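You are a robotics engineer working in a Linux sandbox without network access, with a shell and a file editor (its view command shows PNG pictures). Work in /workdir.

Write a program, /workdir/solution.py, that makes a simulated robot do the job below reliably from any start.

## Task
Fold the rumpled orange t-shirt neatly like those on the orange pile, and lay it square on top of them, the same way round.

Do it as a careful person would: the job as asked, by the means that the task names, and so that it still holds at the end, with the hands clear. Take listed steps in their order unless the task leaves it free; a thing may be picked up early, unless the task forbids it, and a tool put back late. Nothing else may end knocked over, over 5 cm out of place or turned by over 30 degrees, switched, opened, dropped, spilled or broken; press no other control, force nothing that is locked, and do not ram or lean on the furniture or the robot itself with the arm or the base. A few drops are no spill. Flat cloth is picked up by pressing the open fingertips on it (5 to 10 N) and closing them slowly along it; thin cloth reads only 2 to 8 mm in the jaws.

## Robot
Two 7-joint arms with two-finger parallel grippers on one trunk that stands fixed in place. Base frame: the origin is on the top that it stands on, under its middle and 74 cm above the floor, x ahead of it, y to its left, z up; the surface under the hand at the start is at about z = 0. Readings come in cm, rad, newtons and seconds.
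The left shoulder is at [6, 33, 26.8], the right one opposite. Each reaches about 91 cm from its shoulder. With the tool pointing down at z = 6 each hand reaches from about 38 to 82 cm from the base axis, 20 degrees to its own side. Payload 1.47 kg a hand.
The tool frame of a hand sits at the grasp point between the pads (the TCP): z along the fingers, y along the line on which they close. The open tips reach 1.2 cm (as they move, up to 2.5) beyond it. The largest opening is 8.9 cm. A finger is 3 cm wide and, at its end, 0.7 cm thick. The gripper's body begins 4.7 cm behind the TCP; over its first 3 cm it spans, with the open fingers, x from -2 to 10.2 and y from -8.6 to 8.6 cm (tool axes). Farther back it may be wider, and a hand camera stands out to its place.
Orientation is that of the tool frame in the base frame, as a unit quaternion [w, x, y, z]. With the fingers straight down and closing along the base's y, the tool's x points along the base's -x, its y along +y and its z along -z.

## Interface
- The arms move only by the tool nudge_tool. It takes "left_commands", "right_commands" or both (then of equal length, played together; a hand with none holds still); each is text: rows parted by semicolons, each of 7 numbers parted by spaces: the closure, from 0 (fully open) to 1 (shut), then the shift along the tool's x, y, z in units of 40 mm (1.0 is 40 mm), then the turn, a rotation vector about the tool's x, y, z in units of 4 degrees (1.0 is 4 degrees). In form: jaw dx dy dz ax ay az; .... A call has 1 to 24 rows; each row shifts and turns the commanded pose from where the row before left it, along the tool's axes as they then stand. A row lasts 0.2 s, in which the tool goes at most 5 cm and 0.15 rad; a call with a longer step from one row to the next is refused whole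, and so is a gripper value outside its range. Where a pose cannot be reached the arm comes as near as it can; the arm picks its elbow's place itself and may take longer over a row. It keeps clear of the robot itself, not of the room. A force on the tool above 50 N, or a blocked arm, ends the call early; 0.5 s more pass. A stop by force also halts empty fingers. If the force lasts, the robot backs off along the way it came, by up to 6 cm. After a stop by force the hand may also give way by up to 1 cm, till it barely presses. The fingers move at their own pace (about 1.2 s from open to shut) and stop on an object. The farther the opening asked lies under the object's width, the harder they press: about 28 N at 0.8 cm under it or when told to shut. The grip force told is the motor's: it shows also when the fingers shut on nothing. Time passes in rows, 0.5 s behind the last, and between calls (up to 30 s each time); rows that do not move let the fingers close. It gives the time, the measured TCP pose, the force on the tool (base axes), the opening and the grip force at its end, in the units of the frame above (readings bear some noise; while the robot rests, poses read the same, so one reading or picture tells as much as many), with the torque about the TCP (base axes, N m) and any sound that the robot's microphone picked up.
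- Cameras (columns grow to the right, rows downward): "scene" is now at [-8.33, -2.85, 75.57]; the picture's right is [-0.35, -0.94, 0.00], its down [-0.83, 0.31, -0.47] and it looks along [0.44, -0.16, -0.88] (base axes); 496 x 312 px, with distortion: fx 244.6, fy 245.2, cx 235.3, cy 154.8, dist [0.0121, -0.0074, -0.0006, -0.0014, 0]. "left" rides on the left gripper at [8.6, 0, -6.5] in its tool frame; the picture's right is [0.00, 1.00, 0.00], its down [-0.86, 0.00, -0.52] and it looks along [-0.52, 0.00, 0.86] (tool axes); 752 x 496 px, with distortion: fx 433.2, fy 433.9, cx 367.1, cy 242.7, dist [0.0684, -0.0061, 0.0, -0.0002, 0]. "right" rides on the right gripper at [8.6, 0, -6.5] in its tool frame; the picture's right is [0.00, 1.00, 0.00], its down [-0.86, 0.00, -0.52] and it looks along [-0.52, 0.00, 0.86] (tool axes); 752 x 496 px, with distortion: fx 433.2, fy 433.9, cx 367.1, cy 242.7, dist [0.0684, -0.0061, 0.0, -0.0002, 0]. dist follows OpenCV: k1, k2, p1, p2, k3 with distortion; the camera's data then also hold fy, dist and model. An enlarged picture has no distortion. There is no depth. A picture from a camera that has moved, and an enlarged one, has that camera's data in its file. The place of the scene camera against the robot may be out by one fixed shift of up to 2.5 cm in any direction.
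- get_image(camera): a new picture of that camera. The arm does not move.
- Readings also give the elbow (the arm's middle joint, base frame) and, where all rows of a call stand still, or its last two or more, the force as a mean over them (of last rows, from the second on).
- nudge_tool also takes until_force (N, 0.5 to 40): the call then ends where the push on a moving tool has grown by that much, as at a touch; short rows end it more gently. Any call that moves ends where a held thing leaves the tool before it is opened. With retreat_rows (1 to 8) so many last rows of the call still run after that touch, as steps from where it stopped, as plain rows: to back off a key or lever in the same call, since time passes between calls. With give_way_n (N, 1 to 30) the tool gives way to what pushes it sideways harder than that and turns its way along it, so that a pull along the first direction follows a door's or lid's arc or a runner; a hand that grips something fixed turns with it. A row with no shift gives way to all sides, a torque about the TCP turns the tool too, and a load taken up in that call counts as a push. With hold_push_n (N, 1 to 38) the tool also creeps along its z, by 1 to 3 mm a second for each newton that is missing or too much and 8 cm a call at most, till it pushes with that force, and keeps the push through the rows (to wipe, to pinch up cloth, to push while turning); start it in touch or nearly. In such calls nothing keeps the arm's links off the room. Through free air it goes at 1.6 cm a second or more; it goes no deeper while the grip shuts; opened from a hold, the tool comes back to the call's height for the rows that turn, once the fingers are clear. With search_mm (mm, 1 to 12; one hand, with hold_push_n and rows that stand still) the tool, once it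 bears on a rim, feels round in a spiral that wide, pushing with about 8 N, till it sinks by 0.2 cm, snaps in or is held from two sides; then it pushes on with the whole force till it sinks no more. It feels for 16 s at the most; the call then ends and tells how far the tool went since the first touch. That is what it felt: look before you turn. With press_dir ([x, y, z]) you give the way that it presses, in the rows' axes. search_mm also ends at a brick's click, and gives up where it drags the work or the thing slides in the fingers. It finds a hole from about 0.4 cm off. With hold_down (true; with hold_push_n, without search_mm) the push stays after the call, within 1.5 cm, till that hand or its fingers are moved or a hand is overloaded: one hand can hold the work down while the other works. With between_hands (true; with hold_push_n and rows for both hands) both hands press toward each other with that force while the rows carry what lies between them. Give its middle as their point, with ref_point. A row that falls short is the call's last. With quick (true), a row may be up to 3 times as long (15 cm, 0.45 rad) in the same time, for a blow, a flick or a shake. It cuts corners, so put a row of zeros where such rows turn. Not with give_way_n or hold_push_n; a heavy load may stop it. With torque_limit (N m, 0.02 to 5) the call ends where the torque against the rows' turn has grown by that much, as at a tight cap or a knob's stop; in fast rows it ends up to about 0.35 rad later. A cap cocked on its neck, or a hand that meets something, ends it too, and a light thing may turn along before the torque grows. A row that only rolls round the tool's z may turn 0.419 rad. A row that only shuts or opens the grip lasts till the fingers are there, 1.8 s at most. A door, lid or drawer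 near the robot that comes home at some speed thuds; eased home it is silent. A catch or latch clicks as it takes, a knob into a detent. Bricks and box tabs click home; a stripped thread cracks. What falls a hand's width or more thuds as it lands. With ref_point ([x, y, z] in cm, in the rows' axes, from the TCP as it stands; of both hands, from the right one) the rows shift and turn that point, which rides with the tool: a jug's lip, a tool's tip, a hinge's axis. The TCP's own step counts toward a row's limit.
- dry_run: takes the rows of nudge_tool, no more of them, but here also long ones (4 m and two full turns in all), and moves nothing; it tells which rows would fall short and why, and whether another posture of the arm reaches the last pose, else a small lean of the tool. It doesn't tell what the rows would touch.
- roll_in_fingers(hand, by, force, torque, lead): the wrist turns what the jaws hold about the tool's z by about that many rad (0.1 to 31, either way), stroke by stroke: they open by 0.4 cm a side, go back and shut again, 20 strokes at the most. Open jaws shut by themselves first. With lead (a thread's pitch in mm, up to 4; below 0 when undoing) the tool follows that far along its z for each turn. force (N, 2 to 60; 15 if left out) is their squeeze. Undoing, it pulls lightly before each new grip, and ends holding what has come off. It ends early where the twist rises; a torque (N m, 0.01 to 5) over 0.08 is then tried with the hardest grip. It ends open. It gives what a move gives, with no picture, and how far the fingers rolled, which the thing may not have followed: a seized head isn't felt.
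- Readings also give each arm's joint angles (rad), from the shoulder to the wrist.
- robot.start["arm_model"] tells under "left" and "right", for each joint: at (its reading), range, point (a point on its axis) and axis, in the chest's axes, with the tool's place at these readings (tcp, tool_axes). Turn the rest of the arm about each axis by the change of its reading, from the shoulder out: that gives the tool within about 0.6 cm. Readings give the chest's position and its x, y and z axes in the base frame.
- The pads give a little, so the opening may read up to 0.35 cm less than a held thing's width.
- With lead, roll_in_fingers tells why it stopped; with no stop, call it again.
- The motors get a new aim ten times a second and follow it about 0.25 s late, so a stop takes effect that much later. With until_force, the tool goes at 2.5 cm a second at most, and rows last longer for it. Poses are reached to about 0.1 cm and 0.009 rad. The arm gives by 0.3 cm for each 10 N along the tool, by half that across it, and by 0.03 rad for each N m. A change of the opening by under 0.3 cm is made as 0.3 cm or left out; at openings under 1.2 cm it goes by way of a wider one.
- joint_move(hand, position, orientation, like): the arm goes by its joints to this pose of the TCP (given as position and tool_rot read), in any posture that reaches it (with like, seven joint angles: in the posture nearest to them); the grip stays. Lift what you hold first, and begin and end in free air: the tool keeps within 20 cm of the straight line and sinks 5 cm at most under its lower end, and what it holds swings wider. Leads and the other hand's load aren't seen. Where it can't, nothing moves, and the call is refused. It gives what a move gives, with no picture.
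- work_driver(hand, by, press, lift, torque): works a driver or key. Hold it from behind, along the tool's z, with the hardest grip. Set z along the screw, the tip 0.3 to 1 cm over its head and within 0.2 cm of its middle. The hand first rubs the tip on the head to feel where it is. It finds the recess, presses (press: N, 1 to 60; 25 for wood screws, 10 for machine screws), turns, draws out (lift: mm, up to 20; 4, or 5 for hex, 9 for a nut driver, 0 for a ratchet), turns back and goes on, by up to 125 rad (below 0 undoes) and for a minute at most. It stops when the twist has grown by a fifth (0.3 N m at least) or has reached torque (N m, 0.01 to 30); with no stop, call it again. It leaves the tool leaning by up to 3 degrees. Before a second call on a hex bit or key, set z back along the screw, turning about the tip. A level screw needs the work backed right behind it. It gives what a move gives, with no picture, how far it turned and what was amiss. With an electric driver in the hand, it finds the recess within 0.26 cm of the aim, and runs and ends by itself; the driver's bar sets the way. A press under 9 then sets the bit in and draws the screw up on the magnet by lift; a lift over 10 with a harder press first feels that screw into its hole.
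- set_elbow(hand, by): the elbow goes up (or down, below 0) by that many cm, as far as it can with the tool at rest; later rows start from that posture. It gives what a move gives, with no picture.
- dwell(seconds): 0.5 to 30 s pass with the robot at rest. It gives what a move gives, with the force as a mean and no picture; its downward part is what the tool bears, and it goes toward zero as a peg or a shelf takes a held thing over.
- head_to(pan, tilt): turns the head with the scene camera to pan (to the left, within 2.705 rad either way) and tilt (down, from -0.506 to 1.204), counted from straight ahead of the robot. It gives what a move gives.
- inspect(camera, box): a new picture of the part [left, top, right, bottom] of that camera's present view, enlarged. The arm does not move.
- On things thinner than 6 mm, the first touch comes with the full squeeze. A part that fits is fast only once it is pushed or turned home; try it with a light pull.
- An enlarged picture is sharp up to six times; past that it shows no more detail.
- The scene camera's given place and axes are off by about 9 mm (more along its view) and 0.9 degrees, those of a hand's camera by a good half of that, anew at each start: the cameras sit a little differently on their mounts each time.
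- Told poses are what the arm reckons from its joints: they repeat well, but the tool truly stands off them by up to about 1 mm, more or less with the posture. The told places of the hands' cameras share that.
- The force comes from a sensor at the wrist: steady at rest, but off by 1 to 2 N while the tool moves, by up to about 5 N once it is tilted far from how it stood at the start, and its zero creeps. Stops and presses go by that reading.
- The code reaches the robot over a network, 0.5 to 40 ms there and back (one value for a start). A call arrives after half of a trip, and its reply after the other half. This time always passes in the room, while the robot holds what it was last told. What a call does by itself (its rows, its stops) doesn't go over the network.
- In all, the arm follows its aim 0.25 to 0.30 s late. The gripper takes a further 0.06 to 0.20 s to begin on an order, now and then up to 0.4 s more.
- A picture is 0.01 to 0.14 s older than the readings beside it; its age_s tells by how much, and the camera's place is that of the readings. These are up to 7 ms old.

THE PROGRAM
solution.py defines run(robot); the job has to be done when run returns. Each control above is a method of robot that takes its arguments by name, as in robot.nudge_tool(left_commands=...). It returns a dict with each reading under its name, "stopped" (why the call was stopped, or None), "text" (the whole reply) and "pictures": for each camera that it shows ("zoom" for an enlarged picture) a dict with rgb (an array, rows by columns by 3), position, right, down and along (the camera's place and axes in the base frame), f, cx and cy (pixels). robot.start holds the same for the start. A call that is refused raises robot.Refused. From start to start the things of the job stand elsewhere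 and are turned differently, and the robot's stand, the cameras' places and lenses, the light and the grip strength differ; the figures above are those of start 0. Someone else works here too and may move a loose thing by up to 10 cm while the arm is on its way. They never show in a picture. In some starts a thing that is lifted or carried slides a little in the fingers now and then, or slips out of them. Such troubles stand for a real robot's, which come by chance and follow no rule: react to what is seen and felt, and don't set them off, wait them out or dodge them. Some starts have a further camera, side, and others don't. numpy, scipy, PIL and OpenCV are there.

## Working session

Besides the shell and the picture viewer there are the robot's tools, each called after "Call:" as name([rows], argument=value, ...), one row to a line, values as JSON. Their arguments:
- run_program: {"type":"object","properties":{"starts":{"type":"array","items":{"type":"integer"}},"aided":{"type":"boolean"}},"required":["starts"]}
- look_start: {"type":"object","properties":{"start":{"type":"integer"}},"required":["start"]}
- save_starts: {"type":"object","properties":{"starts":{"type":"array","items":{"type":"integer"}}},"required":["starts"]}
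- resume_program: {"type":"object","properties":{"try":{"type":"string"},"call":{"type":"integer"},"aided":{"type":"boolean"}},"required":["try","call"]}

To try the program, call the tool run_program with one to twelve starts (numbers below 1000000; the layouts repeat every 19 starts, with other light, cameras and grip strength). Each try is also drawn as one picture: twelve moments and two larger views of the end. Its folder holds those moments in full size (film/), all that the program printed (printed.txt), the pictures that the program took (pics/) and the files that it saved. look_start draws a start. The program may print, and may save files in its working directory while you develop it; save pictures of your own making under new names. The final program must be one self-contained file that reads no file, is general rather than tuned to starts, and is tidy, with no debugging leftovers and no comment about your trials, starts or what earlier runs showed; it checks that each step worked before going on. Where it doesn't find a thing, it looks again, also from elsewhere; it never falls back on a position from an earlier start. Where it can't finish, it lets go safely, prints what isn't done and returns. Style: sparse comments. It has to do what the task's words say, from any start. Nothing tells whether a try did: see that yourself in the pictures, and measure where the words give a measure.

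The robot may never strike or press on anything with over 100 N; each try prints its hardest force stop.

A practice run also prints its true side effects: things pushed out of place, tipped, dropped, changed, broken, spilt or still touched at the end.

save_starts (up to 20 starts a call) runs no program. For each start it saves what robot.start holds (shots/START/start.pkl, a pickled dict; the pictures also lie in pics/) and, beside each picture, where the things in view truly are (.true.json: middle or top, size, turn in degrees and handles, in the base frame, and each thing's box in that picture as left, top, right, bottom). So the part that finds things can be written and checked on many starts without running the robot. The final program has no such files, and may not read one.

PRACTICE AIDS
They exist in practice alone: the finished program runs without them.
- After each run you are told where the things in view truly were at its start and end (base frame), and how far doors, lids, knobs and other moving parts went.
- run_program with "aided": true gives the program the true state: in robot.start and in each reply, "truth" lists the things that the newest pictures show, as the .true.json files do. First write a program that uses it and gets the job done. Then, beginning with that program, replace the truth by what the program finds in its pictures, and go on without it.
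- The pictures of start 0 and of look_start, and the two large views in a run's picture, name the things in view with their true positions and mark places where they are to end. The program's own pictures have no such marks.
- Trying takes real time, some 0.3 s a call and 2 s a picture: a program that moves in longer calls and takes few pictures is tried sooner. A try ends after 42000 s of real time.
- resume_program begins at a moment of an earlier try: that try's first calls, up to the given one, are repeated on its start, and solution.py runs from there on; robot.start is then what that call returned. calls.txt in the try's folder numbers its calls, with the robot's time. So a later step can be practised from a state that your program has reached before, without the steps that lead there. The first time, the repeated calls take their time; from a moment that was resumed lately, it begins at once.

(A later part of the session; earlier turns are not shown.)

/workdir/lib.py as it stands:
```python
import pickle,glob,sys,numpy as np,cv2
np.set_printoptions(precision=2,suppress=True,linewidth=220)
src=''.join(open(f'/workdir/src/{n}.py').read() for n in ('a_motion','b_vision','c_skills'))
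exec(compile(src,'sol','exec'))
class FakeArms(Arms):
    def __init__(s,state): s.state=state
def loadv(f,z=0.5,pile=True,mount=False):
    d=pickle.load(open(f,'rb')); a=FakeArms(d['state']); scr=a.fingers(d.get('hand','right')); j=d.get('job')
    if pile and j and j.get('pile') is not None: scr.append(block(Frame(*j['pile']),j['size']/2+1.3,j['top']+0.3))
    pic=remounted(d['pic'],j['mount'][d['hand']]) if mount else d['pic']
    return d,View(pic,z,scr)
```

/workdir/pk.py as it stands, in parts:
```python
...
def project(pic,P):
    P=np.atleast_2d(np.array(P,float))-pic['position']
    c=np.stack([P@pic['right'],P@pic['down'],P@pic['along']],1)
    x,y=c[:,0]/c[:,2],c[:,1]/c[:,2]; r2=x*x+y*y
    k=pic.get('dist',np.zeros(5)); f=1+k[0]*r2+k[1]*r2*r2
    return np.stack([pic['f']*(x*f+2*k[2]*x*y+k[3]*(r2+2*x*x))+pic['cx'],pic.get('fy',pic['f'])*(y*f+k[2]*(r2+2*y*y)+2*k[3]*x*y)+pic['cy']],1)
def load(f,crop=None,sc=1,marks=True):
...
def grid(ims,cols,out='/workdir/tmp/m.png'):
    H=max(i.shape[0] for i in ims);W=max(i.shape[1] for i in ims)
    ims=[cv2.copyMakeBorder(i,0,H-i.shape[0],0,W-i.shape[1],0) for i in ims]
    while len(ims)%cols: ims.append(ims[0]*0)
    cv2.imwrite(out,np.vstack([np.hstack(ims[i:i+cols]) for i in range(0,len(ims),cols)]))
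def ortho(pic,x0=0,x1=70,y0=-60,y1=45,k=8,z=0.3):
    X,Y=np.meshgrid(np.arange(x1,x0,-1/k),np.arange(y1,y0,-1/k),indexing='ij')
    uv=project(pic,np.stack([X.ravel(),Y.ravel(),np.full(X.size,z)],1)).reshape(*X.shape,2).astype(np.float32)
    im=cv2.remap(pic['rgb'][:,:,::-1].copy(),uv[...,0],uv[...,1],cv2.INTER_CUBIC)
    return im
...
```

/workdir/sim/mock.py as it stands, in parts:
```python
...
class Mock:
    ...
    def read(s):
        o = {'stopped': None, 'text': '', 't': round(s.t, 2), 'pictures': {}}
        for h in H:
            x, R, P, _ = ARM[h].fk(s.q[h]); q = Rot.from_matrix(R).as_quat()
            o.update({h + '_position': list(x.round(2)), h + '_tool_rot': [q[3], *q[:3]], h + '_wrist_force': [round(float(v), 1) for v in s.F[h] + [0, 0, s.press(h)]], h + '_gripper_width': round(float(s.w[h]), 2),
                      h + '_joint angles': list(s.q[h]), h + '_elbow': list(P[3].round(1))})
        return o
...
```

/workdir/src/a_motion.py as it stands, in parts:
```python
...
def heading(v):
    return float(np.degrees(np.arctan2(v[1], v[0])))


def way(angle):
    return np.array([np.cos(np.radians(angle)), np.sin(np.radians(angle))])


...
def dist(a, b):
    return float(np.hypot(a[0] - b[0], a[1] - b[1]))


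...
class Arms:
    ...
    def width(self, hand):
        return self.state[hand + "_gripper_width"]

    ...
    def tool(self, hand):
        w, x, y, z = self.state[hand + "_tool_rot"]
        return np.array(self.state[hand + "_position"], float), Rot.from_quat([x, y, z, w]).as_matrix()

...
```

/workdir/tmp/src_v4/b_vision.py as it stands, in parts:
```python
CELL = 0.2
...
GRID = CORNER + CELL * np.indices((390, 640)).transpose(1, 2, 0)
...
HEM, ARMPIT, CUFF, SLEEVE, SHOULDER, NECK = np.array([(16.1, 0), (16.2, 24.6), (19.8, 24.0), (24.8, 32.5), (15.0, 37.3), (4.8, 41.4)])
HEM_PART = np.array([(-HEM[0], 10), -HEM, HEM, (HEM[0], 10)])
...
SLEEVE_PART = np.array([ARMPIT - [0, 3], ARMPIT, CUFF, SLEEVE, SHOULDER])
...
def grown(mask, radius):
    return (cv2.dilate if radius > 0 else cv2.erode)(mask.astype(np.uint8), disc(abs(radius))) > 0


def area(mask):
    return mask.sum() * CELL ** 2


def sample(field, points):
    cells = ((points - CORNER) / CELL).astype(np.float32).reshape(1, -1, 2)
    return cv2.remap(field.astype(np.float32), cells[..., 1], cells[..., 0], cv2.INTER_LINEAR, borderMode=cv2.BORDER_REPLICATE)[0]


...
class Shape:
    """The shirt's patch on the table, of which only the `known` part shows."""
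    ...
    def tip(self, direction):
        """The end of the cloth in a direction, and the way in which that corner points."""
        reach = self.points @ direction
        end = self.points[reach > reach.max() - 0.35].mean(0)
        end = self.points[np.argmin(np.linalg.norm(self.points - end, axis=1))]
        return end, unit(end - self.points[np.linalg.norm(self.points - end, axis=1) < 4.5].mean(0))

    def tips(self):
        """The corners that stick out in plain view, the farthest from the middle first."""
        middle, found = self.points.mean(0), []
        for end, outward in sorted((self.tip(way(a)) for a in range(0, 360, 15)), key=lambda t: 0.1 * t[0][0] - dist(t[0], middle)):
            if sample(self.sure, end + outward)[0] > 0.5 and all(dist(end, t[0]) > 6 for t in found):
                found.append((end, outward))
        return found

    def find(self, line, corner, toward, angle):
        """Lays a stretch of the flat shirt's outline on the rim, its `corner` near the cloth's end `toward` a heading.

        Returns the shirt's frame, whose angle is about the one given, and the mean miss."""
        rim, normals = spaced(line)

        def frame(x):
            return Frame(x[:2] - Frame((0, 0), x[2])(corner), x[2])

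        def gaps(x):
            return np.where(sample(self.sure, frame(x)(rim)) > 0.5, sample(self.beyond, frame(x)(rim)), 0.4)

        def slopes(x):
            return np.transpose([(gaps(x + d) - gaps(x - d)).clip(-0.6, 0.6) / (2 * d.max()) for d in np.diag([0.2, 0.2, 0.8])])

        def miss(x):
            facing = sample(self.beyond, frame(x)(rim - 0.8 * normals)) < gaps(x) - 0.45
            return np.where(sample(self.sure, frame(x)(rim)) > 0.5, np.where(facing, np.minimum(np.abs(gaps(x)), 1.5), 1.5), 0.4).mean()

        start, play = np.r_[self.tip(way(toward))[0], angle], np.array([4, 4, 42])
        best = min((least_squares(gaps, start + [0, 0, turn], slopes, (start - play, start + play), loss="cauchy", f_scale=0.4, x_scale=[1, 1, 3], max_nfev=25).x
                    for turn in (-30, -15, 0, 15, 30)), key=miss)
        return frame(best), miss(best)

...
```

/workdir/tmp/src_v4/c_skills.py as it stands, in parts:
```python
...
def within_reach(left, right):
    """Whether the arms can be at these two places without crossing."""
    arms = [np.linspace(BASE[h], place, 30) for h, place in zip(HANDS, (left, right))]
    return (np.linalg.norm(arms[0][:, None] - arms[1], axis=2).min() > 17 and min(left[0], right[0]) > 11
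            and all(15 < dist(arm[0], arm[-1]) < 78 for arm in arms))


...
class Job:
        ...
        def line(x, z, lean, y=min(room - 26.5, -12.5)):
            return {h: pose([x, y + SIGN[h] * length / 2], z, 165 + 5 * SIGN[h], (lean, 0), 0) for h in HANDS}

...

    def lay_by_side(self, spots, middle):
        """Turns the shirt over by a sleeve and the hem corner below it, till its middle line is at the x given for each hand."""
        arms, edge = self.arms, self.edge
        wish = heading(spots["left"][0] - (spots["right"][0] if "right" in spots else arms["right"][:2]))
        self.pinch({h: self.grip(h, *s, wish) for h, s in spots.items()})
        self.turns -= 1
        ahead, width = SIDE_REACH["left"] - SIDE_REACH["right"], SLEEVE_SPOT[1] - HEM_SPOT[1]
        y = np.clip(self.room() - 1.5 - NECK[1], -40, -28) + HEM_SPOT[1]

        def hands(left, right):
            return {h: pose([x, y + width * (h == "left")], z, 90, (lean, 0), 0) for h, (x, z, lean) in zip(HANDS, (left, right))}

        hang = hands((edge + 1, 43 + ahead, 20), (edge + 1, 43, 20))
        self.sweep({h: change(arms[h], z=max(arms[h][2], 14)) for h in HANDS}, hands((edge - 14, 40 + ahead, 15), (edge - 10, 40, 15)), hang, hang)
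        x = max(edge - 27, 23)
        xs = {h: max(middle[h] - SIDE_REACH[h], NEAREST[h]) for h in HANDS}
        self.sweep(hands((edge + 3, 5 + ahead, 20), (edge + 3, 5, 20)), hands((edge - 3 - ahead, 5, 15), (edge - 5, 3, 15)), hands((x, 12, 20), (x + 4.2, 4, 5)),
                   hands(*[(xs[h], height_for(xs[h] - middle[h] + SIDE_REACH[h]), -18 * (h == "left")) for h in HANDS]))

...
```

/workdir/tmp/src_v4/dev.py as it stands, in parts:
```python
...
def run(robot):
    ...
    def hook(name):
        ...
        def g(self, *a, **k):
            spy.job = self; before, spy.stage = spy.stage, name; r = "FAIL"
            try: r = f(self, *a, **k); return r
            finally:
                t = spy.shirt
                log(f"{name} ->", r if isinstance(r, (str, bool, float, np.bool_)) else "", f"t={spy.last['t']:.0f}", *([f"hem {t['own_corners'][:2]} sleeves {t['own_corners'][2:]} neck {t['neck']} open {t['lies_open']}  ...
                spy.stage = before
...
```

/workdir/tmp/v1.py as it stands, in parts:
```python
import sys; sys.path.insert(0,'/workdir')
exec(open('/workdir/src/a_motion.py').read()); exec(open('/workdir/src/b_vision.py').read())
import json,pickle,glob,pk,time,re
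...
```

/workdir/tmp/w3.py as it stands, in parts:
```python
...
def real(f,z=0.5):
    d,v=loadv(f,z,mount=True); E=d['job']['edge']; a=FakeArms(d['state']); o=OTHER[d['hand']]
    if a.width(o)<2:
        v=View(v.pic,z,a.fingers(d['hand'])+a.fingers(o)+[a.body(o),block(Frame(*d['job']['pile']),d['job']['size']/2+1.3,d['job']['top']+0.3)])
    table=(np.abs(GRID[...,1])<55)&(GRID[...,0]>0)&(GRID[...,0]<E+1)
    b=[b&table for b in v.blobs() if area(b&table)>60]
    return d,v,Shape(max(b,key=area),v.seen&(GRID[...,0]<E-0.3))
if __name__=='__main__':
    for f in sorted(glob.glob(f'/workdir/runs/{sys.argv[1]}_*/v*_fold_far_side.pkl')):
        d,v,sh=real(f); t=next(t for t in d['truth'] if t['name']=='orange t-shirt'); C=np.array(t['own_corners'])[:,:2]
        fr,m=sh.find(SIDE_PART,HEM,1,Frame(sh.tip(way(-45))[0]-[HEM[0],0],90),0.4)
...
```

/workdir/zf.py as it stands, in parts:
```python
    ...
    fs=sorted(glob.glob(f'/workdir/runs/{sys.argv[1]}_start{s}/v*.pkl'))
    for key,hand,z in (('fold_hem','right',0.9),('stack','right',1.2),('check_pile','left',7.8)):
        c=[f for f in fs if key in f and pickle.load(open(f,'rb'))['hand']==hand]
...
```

View /workdir/tmp/m.png

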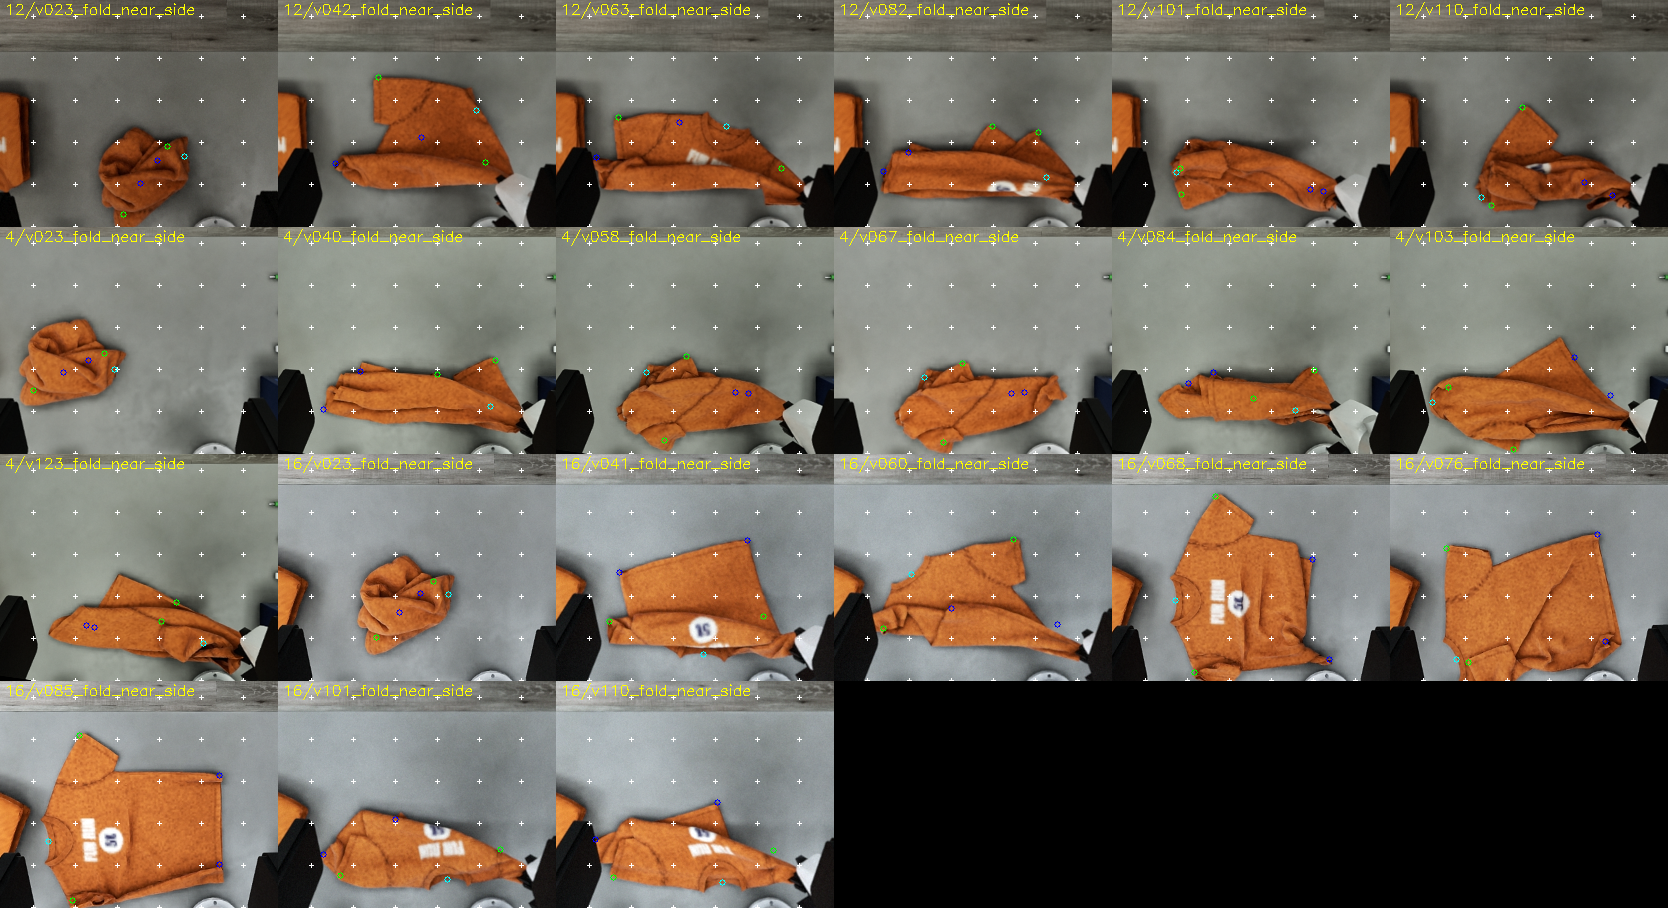

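```bash
cd /workdir; cat > tmp/c1.py <<'E'
from w3 import *
import pk,json
def load_all(runs=('009','010','011','012','013')):
    out=[]
    for r in runs:
        for f in sorted(glob.glob(f'/workdir/runs/{r}_*/v*.pkl')):
            if any(k in f for k in ('survey','lowest','lay_by_side','far_side','fold_hem','stack','check','end')): continue
            try:
                d,v,sh=real(f); t=next(t for t in d['truth'] if t['name']=='orange t-shirt')
            except Exception as e: continue
            if d['pic']['position'][2]<45: continue
            a=FakeArms(d['state']); held=a.tool('right')[0] if a.width('right')<2 else None
            out.append(dict(f=f.split('runs/')[1][:-4].replace('start',''),cloth=sh.cloth,known=sh.known,C=np.array(t['own_corners']+[t['neck']])[:,:2],held=held,pic=v.pic,open=t['lies_open'],lw=a.width('left')))
    return out
if __name__=='__main__':
    L=load_all(); pickle.dump(L,open('/workdir/tmp/looks.pkl','wb')); print(len(L))
    for l in L: print(l['f'][:22],'%.0f'%area(l['cloth']),l['open'],l['held'] is not None,l['lw']<2,end=' | ')
E
cd tmp; python3 c1.py
```

```text
193
009_0/v014_take_heap 366 0.24 False False | 009_0/v078_take_apex 916 0.65 True False | 009_0/v107_take_apex 639 0.52 True False | 009_0/v125_take_hem 875 0.54 False True | 009_0/v150_take_heap 889 0.58 False False | 009_0/v178_take_apex 594 0.48 True False | 009_11/v013_take_heap 349 0.24 False False | 009_11/v077_take_apex 768 0.61 True False | 009_13/v015_take_heap 332 0.24 False False | 009_13/v075_take_apex 349 0.33 True False | 009_13/v122_take_heap 314 0.21 False False | 009_13/v151_take_apex 817 0.61 True False | 009_2/v014_take_heap 367 0.24 False False | 009_2/v055_take_heap 520 0.35 False False | 009_2/v083_take_apex 771 0.59 True False | 009_2/v103_take_hem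 1140 0.73 False True | 009_2/v120_take_heap 308 0.2 False False | 009_7/v014_take_heap 348 0.24 False False | 009_7/v076_take_apex 942 0.72 True False | 009_7/v092_take_heap 404 0.29 False False | 009_7/v153_take_apex 717 0.55 True False | 009_9/v014_take_heap 368 0.24 False False | 009_9/v071_take_apex 470 0.41 True False | 009_9/v103_take_apex 883 0.7 True False | 009_9/v129_take_heap 953 0.61 False False | 009_9/v173_take_apex 489 0.43 True False | 009_9/v190_take_heap 376 0.25 False False | 010_0/v024_ 358 0.24 False False | 010_0/v047_ 336 0.24 False True | 010_0/v061_ 358 0.24 False True | 010_14/v023_ 357 0.24 False False | 010_14/v047_ 358 0.24 False True | 010_14/v060_ 357 0.24 False True | 010_16/v023_ 356 0.24 False False | 010_16/v038_ 357 0.24 False True | 010_16/v047_ 356 0.24 False True | 010_18/v023_ 362 0.24 False False | 010_18/v038_ 363 0.24 False True | 010_18/v047_ 362 0.24 False True | 010_4/v023_ 354 0.24 False False | 010_4/v038_ 349 0.24 False True | 010_4/v047_ 355 0.24 False True | 010_8/v023_ 362 0.24 False False | 010_8/v038_ 362 0.24 False True | 010_8/v047_ 362 0.24 False True | 011_0/v024_fold_near_s 360 0.24 False False | 011_0/v050_fold_near_s 945 0.66 False True | 011_0/v064_fold_near_s 726 0.48 False False | 011_0/v093_fold_near_s 984 0.68 False True | 011_0/v109_fold_near_s 1087 0.75 False True | 011_0/v186_fold_near_s 391 0.27 False False | 011_0/v214_fold_near_s 598 0.45 False True | 011_0/v229_fold_near_s 1153 0.77 False False | 011_0/v257_fold_near_s 942 0.64 False True | 011_0/v271_fold_near_s 1161 0.76 False False | 011_0/v291_fold_near_s 1133 0.76 False False | 011_0/v318_fold_near_s 842 0.61 False True | 011_0/v350_fold_near_s 1002 0.68 False True | 011_0/v366_fold_near_s 1139 0.77 False True | 011_13/v025_fold_near_ 364 0.24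 False False | 011_13/v052_fold_near_ 942 0.67 False True | 011_13/v067_fold_near_ 810 0.54 False False | 011_13/v096_fold_near_ 975 0.66 False True | 011_13/v114_fold_near_ 1071 0.71 False False | 011_13/v141_fold_near_ 1024 0.69 False True | 011_13/v158_fold_near_ 1113 0.74 False False | 011_13/v185_fold_near_ 1146 0.76 False True | 011_13/v206_fold_near_ 1154 0.77 False False | 011_13/v222_fold_near_ 1413 0.94 False False | 011_14/v023_fold_near_ 359 0.24 False False | 011_14/v035_fold_near_ 359 0.24 False False | 011_14/v061_fold_near_ 401 0.28 False True | 011_14/v094_fold_near_ 735 0.47 False True | 011_14/v109_fold_near_ 1046 0.65 False True | 011_2/v024_fold_near_s 356 0.24 False False | 011_2/v051_fold_near_s 536 0.39 False True | 011_2/v066_fold_near_s 898 0.6 False False | 011_2/v097_fold_near_s 1074 0.74 False True | 011_7/v024_fold_near_s 354 0.24 False False | 011_7/v051_fold_near_s 771 0.55 False True | 011_7/v066_fold_near_s 1065 0.72 False True | 011_9/v023_fold_near_s 360 0.24 False False | 011_9/v050_fold_near_s 553 0.41 False True | 011_9/v064_fold_near_s 972 0.64 False False | 011_9/v092_fold_near_s 990 0.67 False True | 011_9/v110_fold_near_s 1021 0.67 False False | 011_9/v139_fold_near_s 970 0.66 False True | 011_9/v169_fold_near_s 995 0.66 False True | 011_9/v199_fold_near_s 1057 0.73 False True | 011_9/v214_fold_near_s 1121 0.76 False True | 011_9/v245_fold_near_s 917 0.63 False True | 011_9/v260_fold_near_s 1093 0.75 False True | 011_9/v278_fold_near_s 1139 0.75 False False | 011_9/v305_fold_near_s 654 0.47 False True | 011_9/v319_fold_near_s 952 0.62 False False | 011_9/v349_fold_near_s 1127 0.76 False True | 011_9/v370_fold_near_s 1198 0.79 False False | 011_9/v386_fold_near_s 1377 0.93 False False | 011_9/v405_fold_near_s 1194 0.78 False False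 | 011_9/v422_fold_near_s 1419 0.95 False False | 011_9/v441_fold_near_s 1192 0.78 False False | 012_0/v024_fold_near_s 357 0.24 False False | 012_0/v047_fold_near_s 420 0.29 True False | 012_0/v074_fold_near_s 824 0.51 True False | 012_0/v091_fold_near_s 1207 0.8 False False | 012_0/v125_fold_near_s 801 0.54 False False | 012_0/v134_fold_near_s 800 0.54 False False | 012_0/v162_fold_near_s 705 0.43 True False | 012_0/v194_fold_near_s 805 0.5 True False | 012_0/v215_fold_near_s 838 0.56 False False | 012_0/v240_fold_near_s 585 0.37 True False | 012_0/v269_fold_near_s 595 0.37 True False | 012_0/v300_fold_near_s 544 0.33 True False | 012_0/v331_fold_near_s 615 0.37 True False | 012_0/v362_fold_near_s 575 0.36 True False | 012_0/v393_fold_near_s 660 0.39 True False | 012_14/v023_fold_near_ 357 0.24 False False | 012_14/v051_fold_near_ 504 0.3 True False | 012_14/v081_fold_near_ 498 0.31 True False | 012_14/v113_fold_near_ 774 0.47 True False | 012_14/v144_fold_near_ 484 0.3 True False | 012_14/v174_fold_near_ 290 0.25 True False | 012_14/v204_fold_near_ 682 0.42 True False | 012_14/v235_fold_near_ 829 0.47 True False | 012_14/v267_fold_near_ 522 0.31 True False | 012_14/v300_fold_near_ 759 0.45 True False | 012_14/v334_fold_near_ 576 0.35 True False | 012_14/v365_fold_near_ 1004 0.61 True False | 012_14/v394_fold_near_ 650 0.4 True False | 012_17/v023_fold_near_ 357 0.24 False False | 012_17/v041_fold_near_ 655 0.41 True False | 012_17/v064_fold_near_ 806 0.51 True False | 012_17/v078_fold_near_ 961 0.64 False False | 012_2/v024_fold_near_s 357 0.24 False False | 012_2/v052_fold_near_s 908 0.58 True False | 012_2/v083_fold_near_s 838 0.49 True False | 012_2/v116_fold_near_s 969 0.58 True False | 012_2/v131_fold_near_s 1061 0.67 True False | 012_2/v160_fold_near_s 686 0.44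 True False | 012_2/v192_fold_near_s 918 0.54 True False | 012_2/v224_fold_near_s 619 0.37 True False | 012_2/v255_fold_near_s 1059 0.63 True False | 012_2/v272_fold_near_s 1081 0.67 True False | 012_2/v302_fold_near_s 675 0.39 True False | 012_2/v334_fold_near_s 938 0.58 True False | 012_2/v362_fold_near_s 686 0.41 True False | 012_7/v024_fold_near_s 354 0.24 False False | 012_7/v051_fold_near_s 570 0.36 True False | 012_7/v079_fold_near_s 977 0.59 True False | 012_7/v096_fold_near_s 1329 0.89 False False | 012_7/v125_fold_near_s 498 0.33 True False | 012_7/v159_fold_near_s 812 0.51 True False | 012_7/v176_fold_near_s 1290 0.86 False False | 012_9/v023_fold_near_s 361 0.24 False False | 012_9/v051_fold_near_s 580 0.37 True False | 012_9/v082_fold_near_s 766 0.5 True False | 012_9/v103_fold_near_s 938 0.62 False False | 013_0/v024_fold_near_s 357 0.24 False False | 013_0/v049_fold_near_s 390 0.28 True False | 013_0/v080_fold_near_s 796 0.51 True False | 013_0/v094_fold_near_s 1205 0.8 False False | 013_12/v023_fold_near_ 362 0.24 False False | 013_12/v042_fold_near_ 753 0.46 True False | 013_12/v063_fold_near_ 675 0.42 True False | 013_12/v082_fold_near_ 510 0.35 True False | 013_12/v101_fold_near_ 422 0.29 True False | 013_12/v110_fold_near_ 496 0.33 True False | 013_14/v023_fold_near_ 358 0.24 False False | 013_14/v050_fold_near_ 456 0.28 True False | 013_14/v068_fold_near_ 280 0.27 False False | 013_14/v095_fold_near_ 608 0.39 True False | 013_14/v109_fold_near_ 738 0.49 False False | 013_16/v023_fold_near_ 358 0.24 False False | 013_16/v041_fold_near_ 828 0.54 True False | 013_16/v060_fold_near_ 744 0.48 True False | 013_16/v068_fold_near_ 1090 0.72 False False | 013_16/v076_fold_near_ 1213 0.8 False False | 013_16/v085_fold_near_ 1296 0.86 False False | 013_16/v101_fold_near_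 516 0.38 True False | 013_16/v110_fold_near_ 567 0.39 True False | 013_2/v024_fold_near_s 355 0.24 False False | 013_2/v051_fold_near_s 767 0.49 True False | 013_2/v085_fold_near_s 736 0.47 True False | 013_2/v101_fold_near_s 1251 0.84 False False | 013_2/v113_fold_near_s 1342 0.89 False False | 013_2/v125_fold_near_s 1430 0.94 False False | 013_4/v023_fold_near_s 352 0.24 False False | 013_4/v040_fold_near_s 546 0.34 True False | 013_4/v058_fold_near_s 500 0.32 True False | 013_4/v067_fold_near_s 512 0.33 False False | 013_4/v084_fold_near_s 375 0.23 True False | 013_4/v103_fold_near_s 668 0.41 True False | 013_4/v123_fold_near_s 526 0.32 True False | 
```

```bash
cd /workdir; cat > tmp/c2.py <<'E'
from w3 import *
import pk
L=pickle.load(open('/workdir/tmp/looks.pkl','rb'))
def cands(sh):
    mid=sh.points.mean(0); W=np.linalg.inv(np.linalg.cholesky(np.cov(sh.points.T))); found=[]
    for a in range(0,360,10):
        end,out=sh.tip(way(a))
        fill=(np.linalg.norm(sh.points-end,axis=1)<5).sum()*CELL**2/(25*np.pi)
        m=np.linalg.norm(W@(end-mid))
        found.append((m-SH*fill+LB*out[1],m,fill,end,out))
    res=[]
    for c in sorted(found,key=lambda c:-c[0]):
        if sample(sh.sure,c[3]+c[4])[0]>0.5 and all(dist(c[3],r[3])>5 for r in res): res.append(c)
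    return res
SH,LB=5,0.15
ims=[]
sel=[l for l in L if any(l['f'].startswith(p) for p in sys.argv[2:]) and (sys.argv[1]=='held')==(l['held'] is not None) and (sys.argv[1]!='heap' or l['open']<0.26 and int(l['f'].split('/v')[1][:3])<30)]
for l in sel[:42]:
    sh=Shape(l['cloth'],l['known']); k=4.2; x0,x1,y0,y1=8,58,-44,16
    im=pk.ortho(l['pic'],x0,x1,y0,y1,k,0.6); px=lambda p:(int((y1-p[1])*k),int((x1-p[0])*k))
    for q,c in zip(l['C'],[(255,0,0),(255,0,0),(0,255,0),(0,255,0),(255,255,0)]): cv2.circle(im,px(q),3,c,1)
    for i,c in enumerate(cands(sh)[:3]):
        cv2.drawMarker(im,px(c[3]),(255,255,255) if i else (0,0,255),cv2.MARKER_TILTED_CROSS,7,1+(i==0)); p=px(c[3]+c[4]*2)
        cv2.putText(im,'%.1f/%.0f'%(c[1],c[2]*100),(min(max(p[0]-22,0),195),p[1]+4),0,0.42,(255,255,255) if i else (0,255,255),1)
    cv2.putText(im,l['f'][1:11],(4,12),0,0.42,(0,255,255),1); ims.append(im)
print(len(sel)); pk.grid(ims,7)
E
cd tmp; python3 c2.py held 013 012_0 012_2 012_7 012_9 012_17
```

```text
50
```

View /workdir/tmp/m.png

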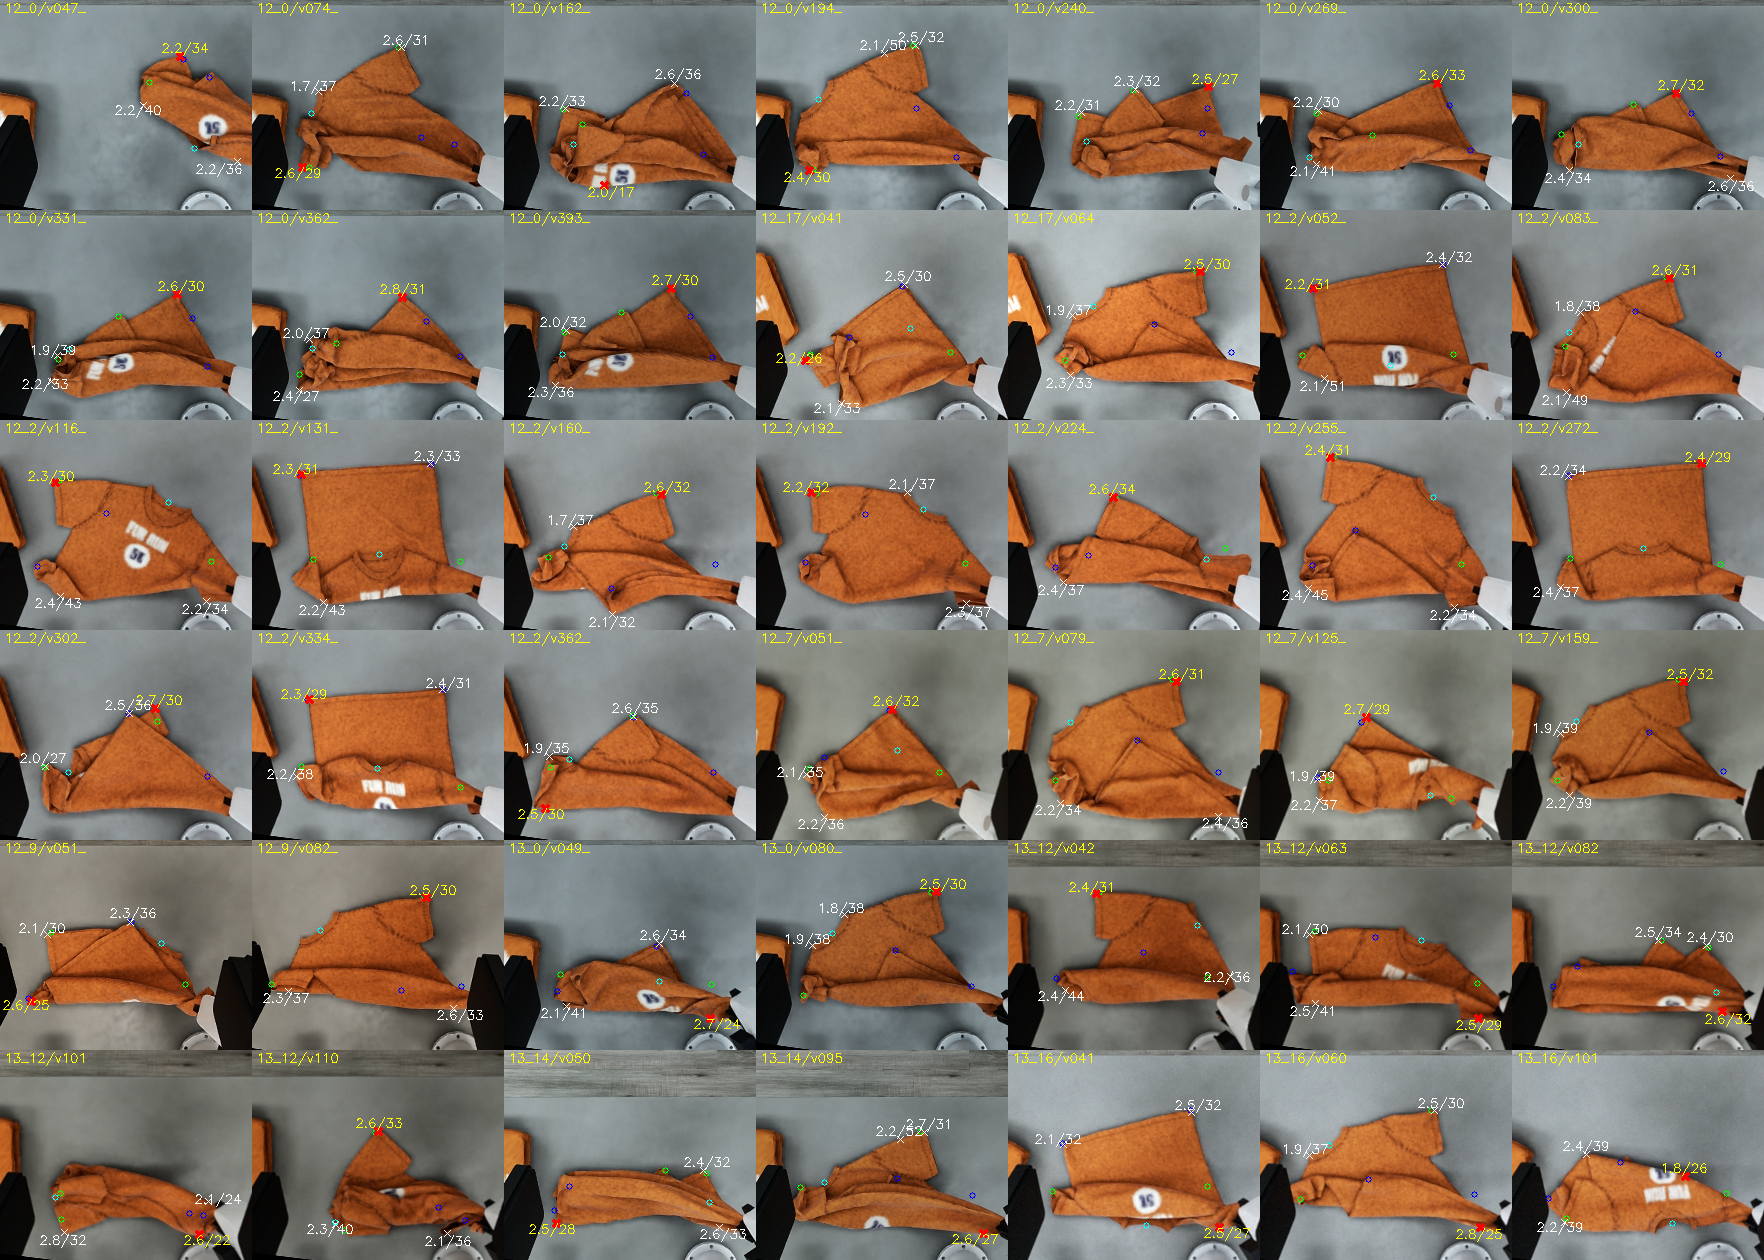

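```bash
cd /workdir; python3 - <<'E'
import re
p='src/b_vision.py'; s=open(p).read()
a=s.index('    def tips(self):'); b=s.index('    def find(self')
s=s[:a]+'''    def tips(self, toward, bluntest=1.0):
        """The corners in plain view; first those that stick far out, are sharp and point `toward` a heading."""
        body = GRID[grown(grown(self.cloth, 3), -3)]
        middle, scale = body.mean(0), np.linalg.inv(np.linalg.cholesky(np.cov(body.T)))
        rated, found = [], []
        for end, outward in (self.tip(way(angle)) for angle in range(0, 360, 10)):
            blunt = area(np.linalg.norm(body - end, axis=1) < 5) / (np.pi * 5 ** 2)
            if blunt < bluntest and sample(self.sure, end + outward)[0] > 0.5:
                rated.append((np.linalg.norm(scale @ (end - middle)) - 5 * blunt + 0.6 * outward @ way(toward), end, outward))
        for _, end, outward in sorted(rated, key=lambda r: -r[0]):
            if all(dist(end, other) > 5 for other, _ in found):
                found.append((end, outward))
        return found

'''+s[b:]
open(p,'w').write(s)
E
cat > tmp/c3.py <<'E'
from w3 import *
import pk
L=pickle.load(open('/workdir/tmp/looks.pkl','rb'))
ims=[]
heap=lambda l:l['open']<0.26 and int(l['f'].split('/v')[1][:3])<30
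sel=[l for l in L if any(l['f'].startswith(p) for p in sys.argv[2:]) and (heap(l) if sys.argv[1]=='heap' else l['held'] is not None)]
for l in sel[:56]:
    sh=Shape(l['cloth'],l['known']); k=3.8; x0,x1,y0,y1=4,56,-44,16
    im=pk.ortho(l['pic'],x0,x1,y0,y1,k,0.6); px=lambda p:(int((y1-p[1])*k),int((x1-p[0])*k))
    for q,c in zip(l['C'],[(255,0,0),(255,0,0),(0,255,0),(0,255,0),(255,255,0)]): cv2.circle(im,px(q),3,c,1)
    tag=''
    for tw,col in ((0,(0,0,255)),(125,(255,255,255))):
        e,o=sh.tips(tw)[0]; cv2.line(im,px(e),px(e+4*o),col,2)
    if l['held'] is not None:
        held=l['held'][:2]
        hm=sh.find(HEM_PART,HEM,38,180)[1]; tm=sh.find(SLEEVE_PART,SLEEVE,-15,38)[1]
        be=[(t,o) for t,o in sh.tips(45,0.35) if (t-held>[8,15]).all() and 15<heading(o)<100 and within_reach(t,held)]
        tag='SS' if hm<0.27 else 'DH' if tm<0.31 else 'DS' if be else ''
        if be: cv2.circle(im,px(be[0][0]),8,(0,255,255),1)
    cv2.putText(im,l['f'][1:11]+' '+tag,(4,12),0,0.45,(0,255,255),1); ims.append(im)
print(len(sel)); pk.grid(ims,8)
E
cd tmp; python3 c3.py held 013 012_0 012_2 012_7 012_9 012_17
```

```text
50
```

View /workdir/tmp/m.png

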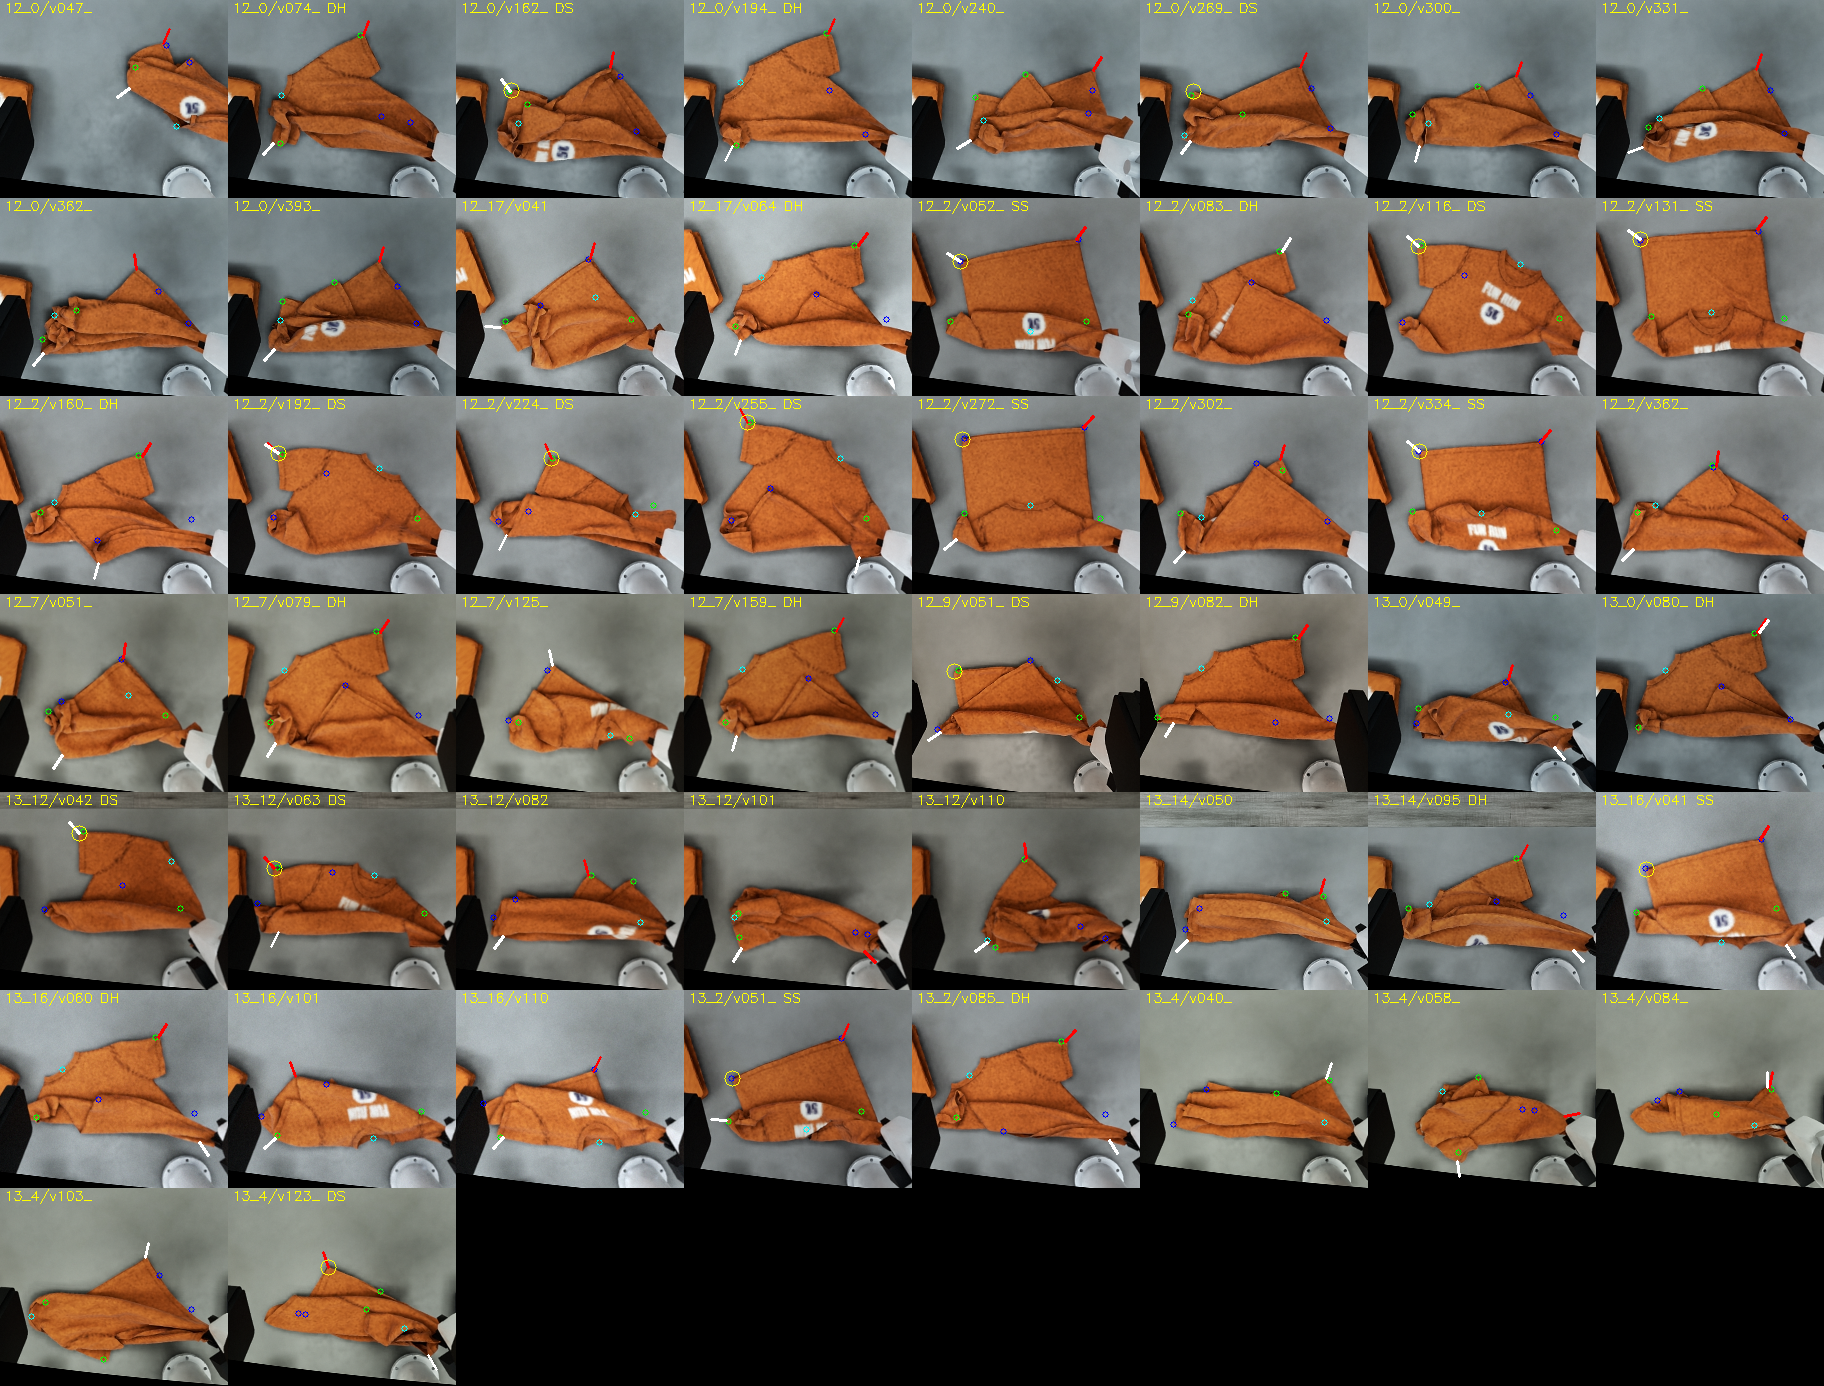

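```bash
cd /workdir/tmp; sed -i 's/((0,(0,0,255)),(125,(255,255,255)))/((90,(0,0,255)),(125,(255,255,255)))/; s/px(e+4\*o)/px(e+(7 if tw==90 else 4)*o)/; s/k=3.8; x0,x1,y0,y1=4,56,-44,16/k=5; x0,y0=sh.points.mean(0)-18; x1,y1=x0+36,y0+36/; s/pk.grid(ims,8)/pk.grid(ims,10)/' c3.py; python3 c3.py heap 0
```

```text
30
```

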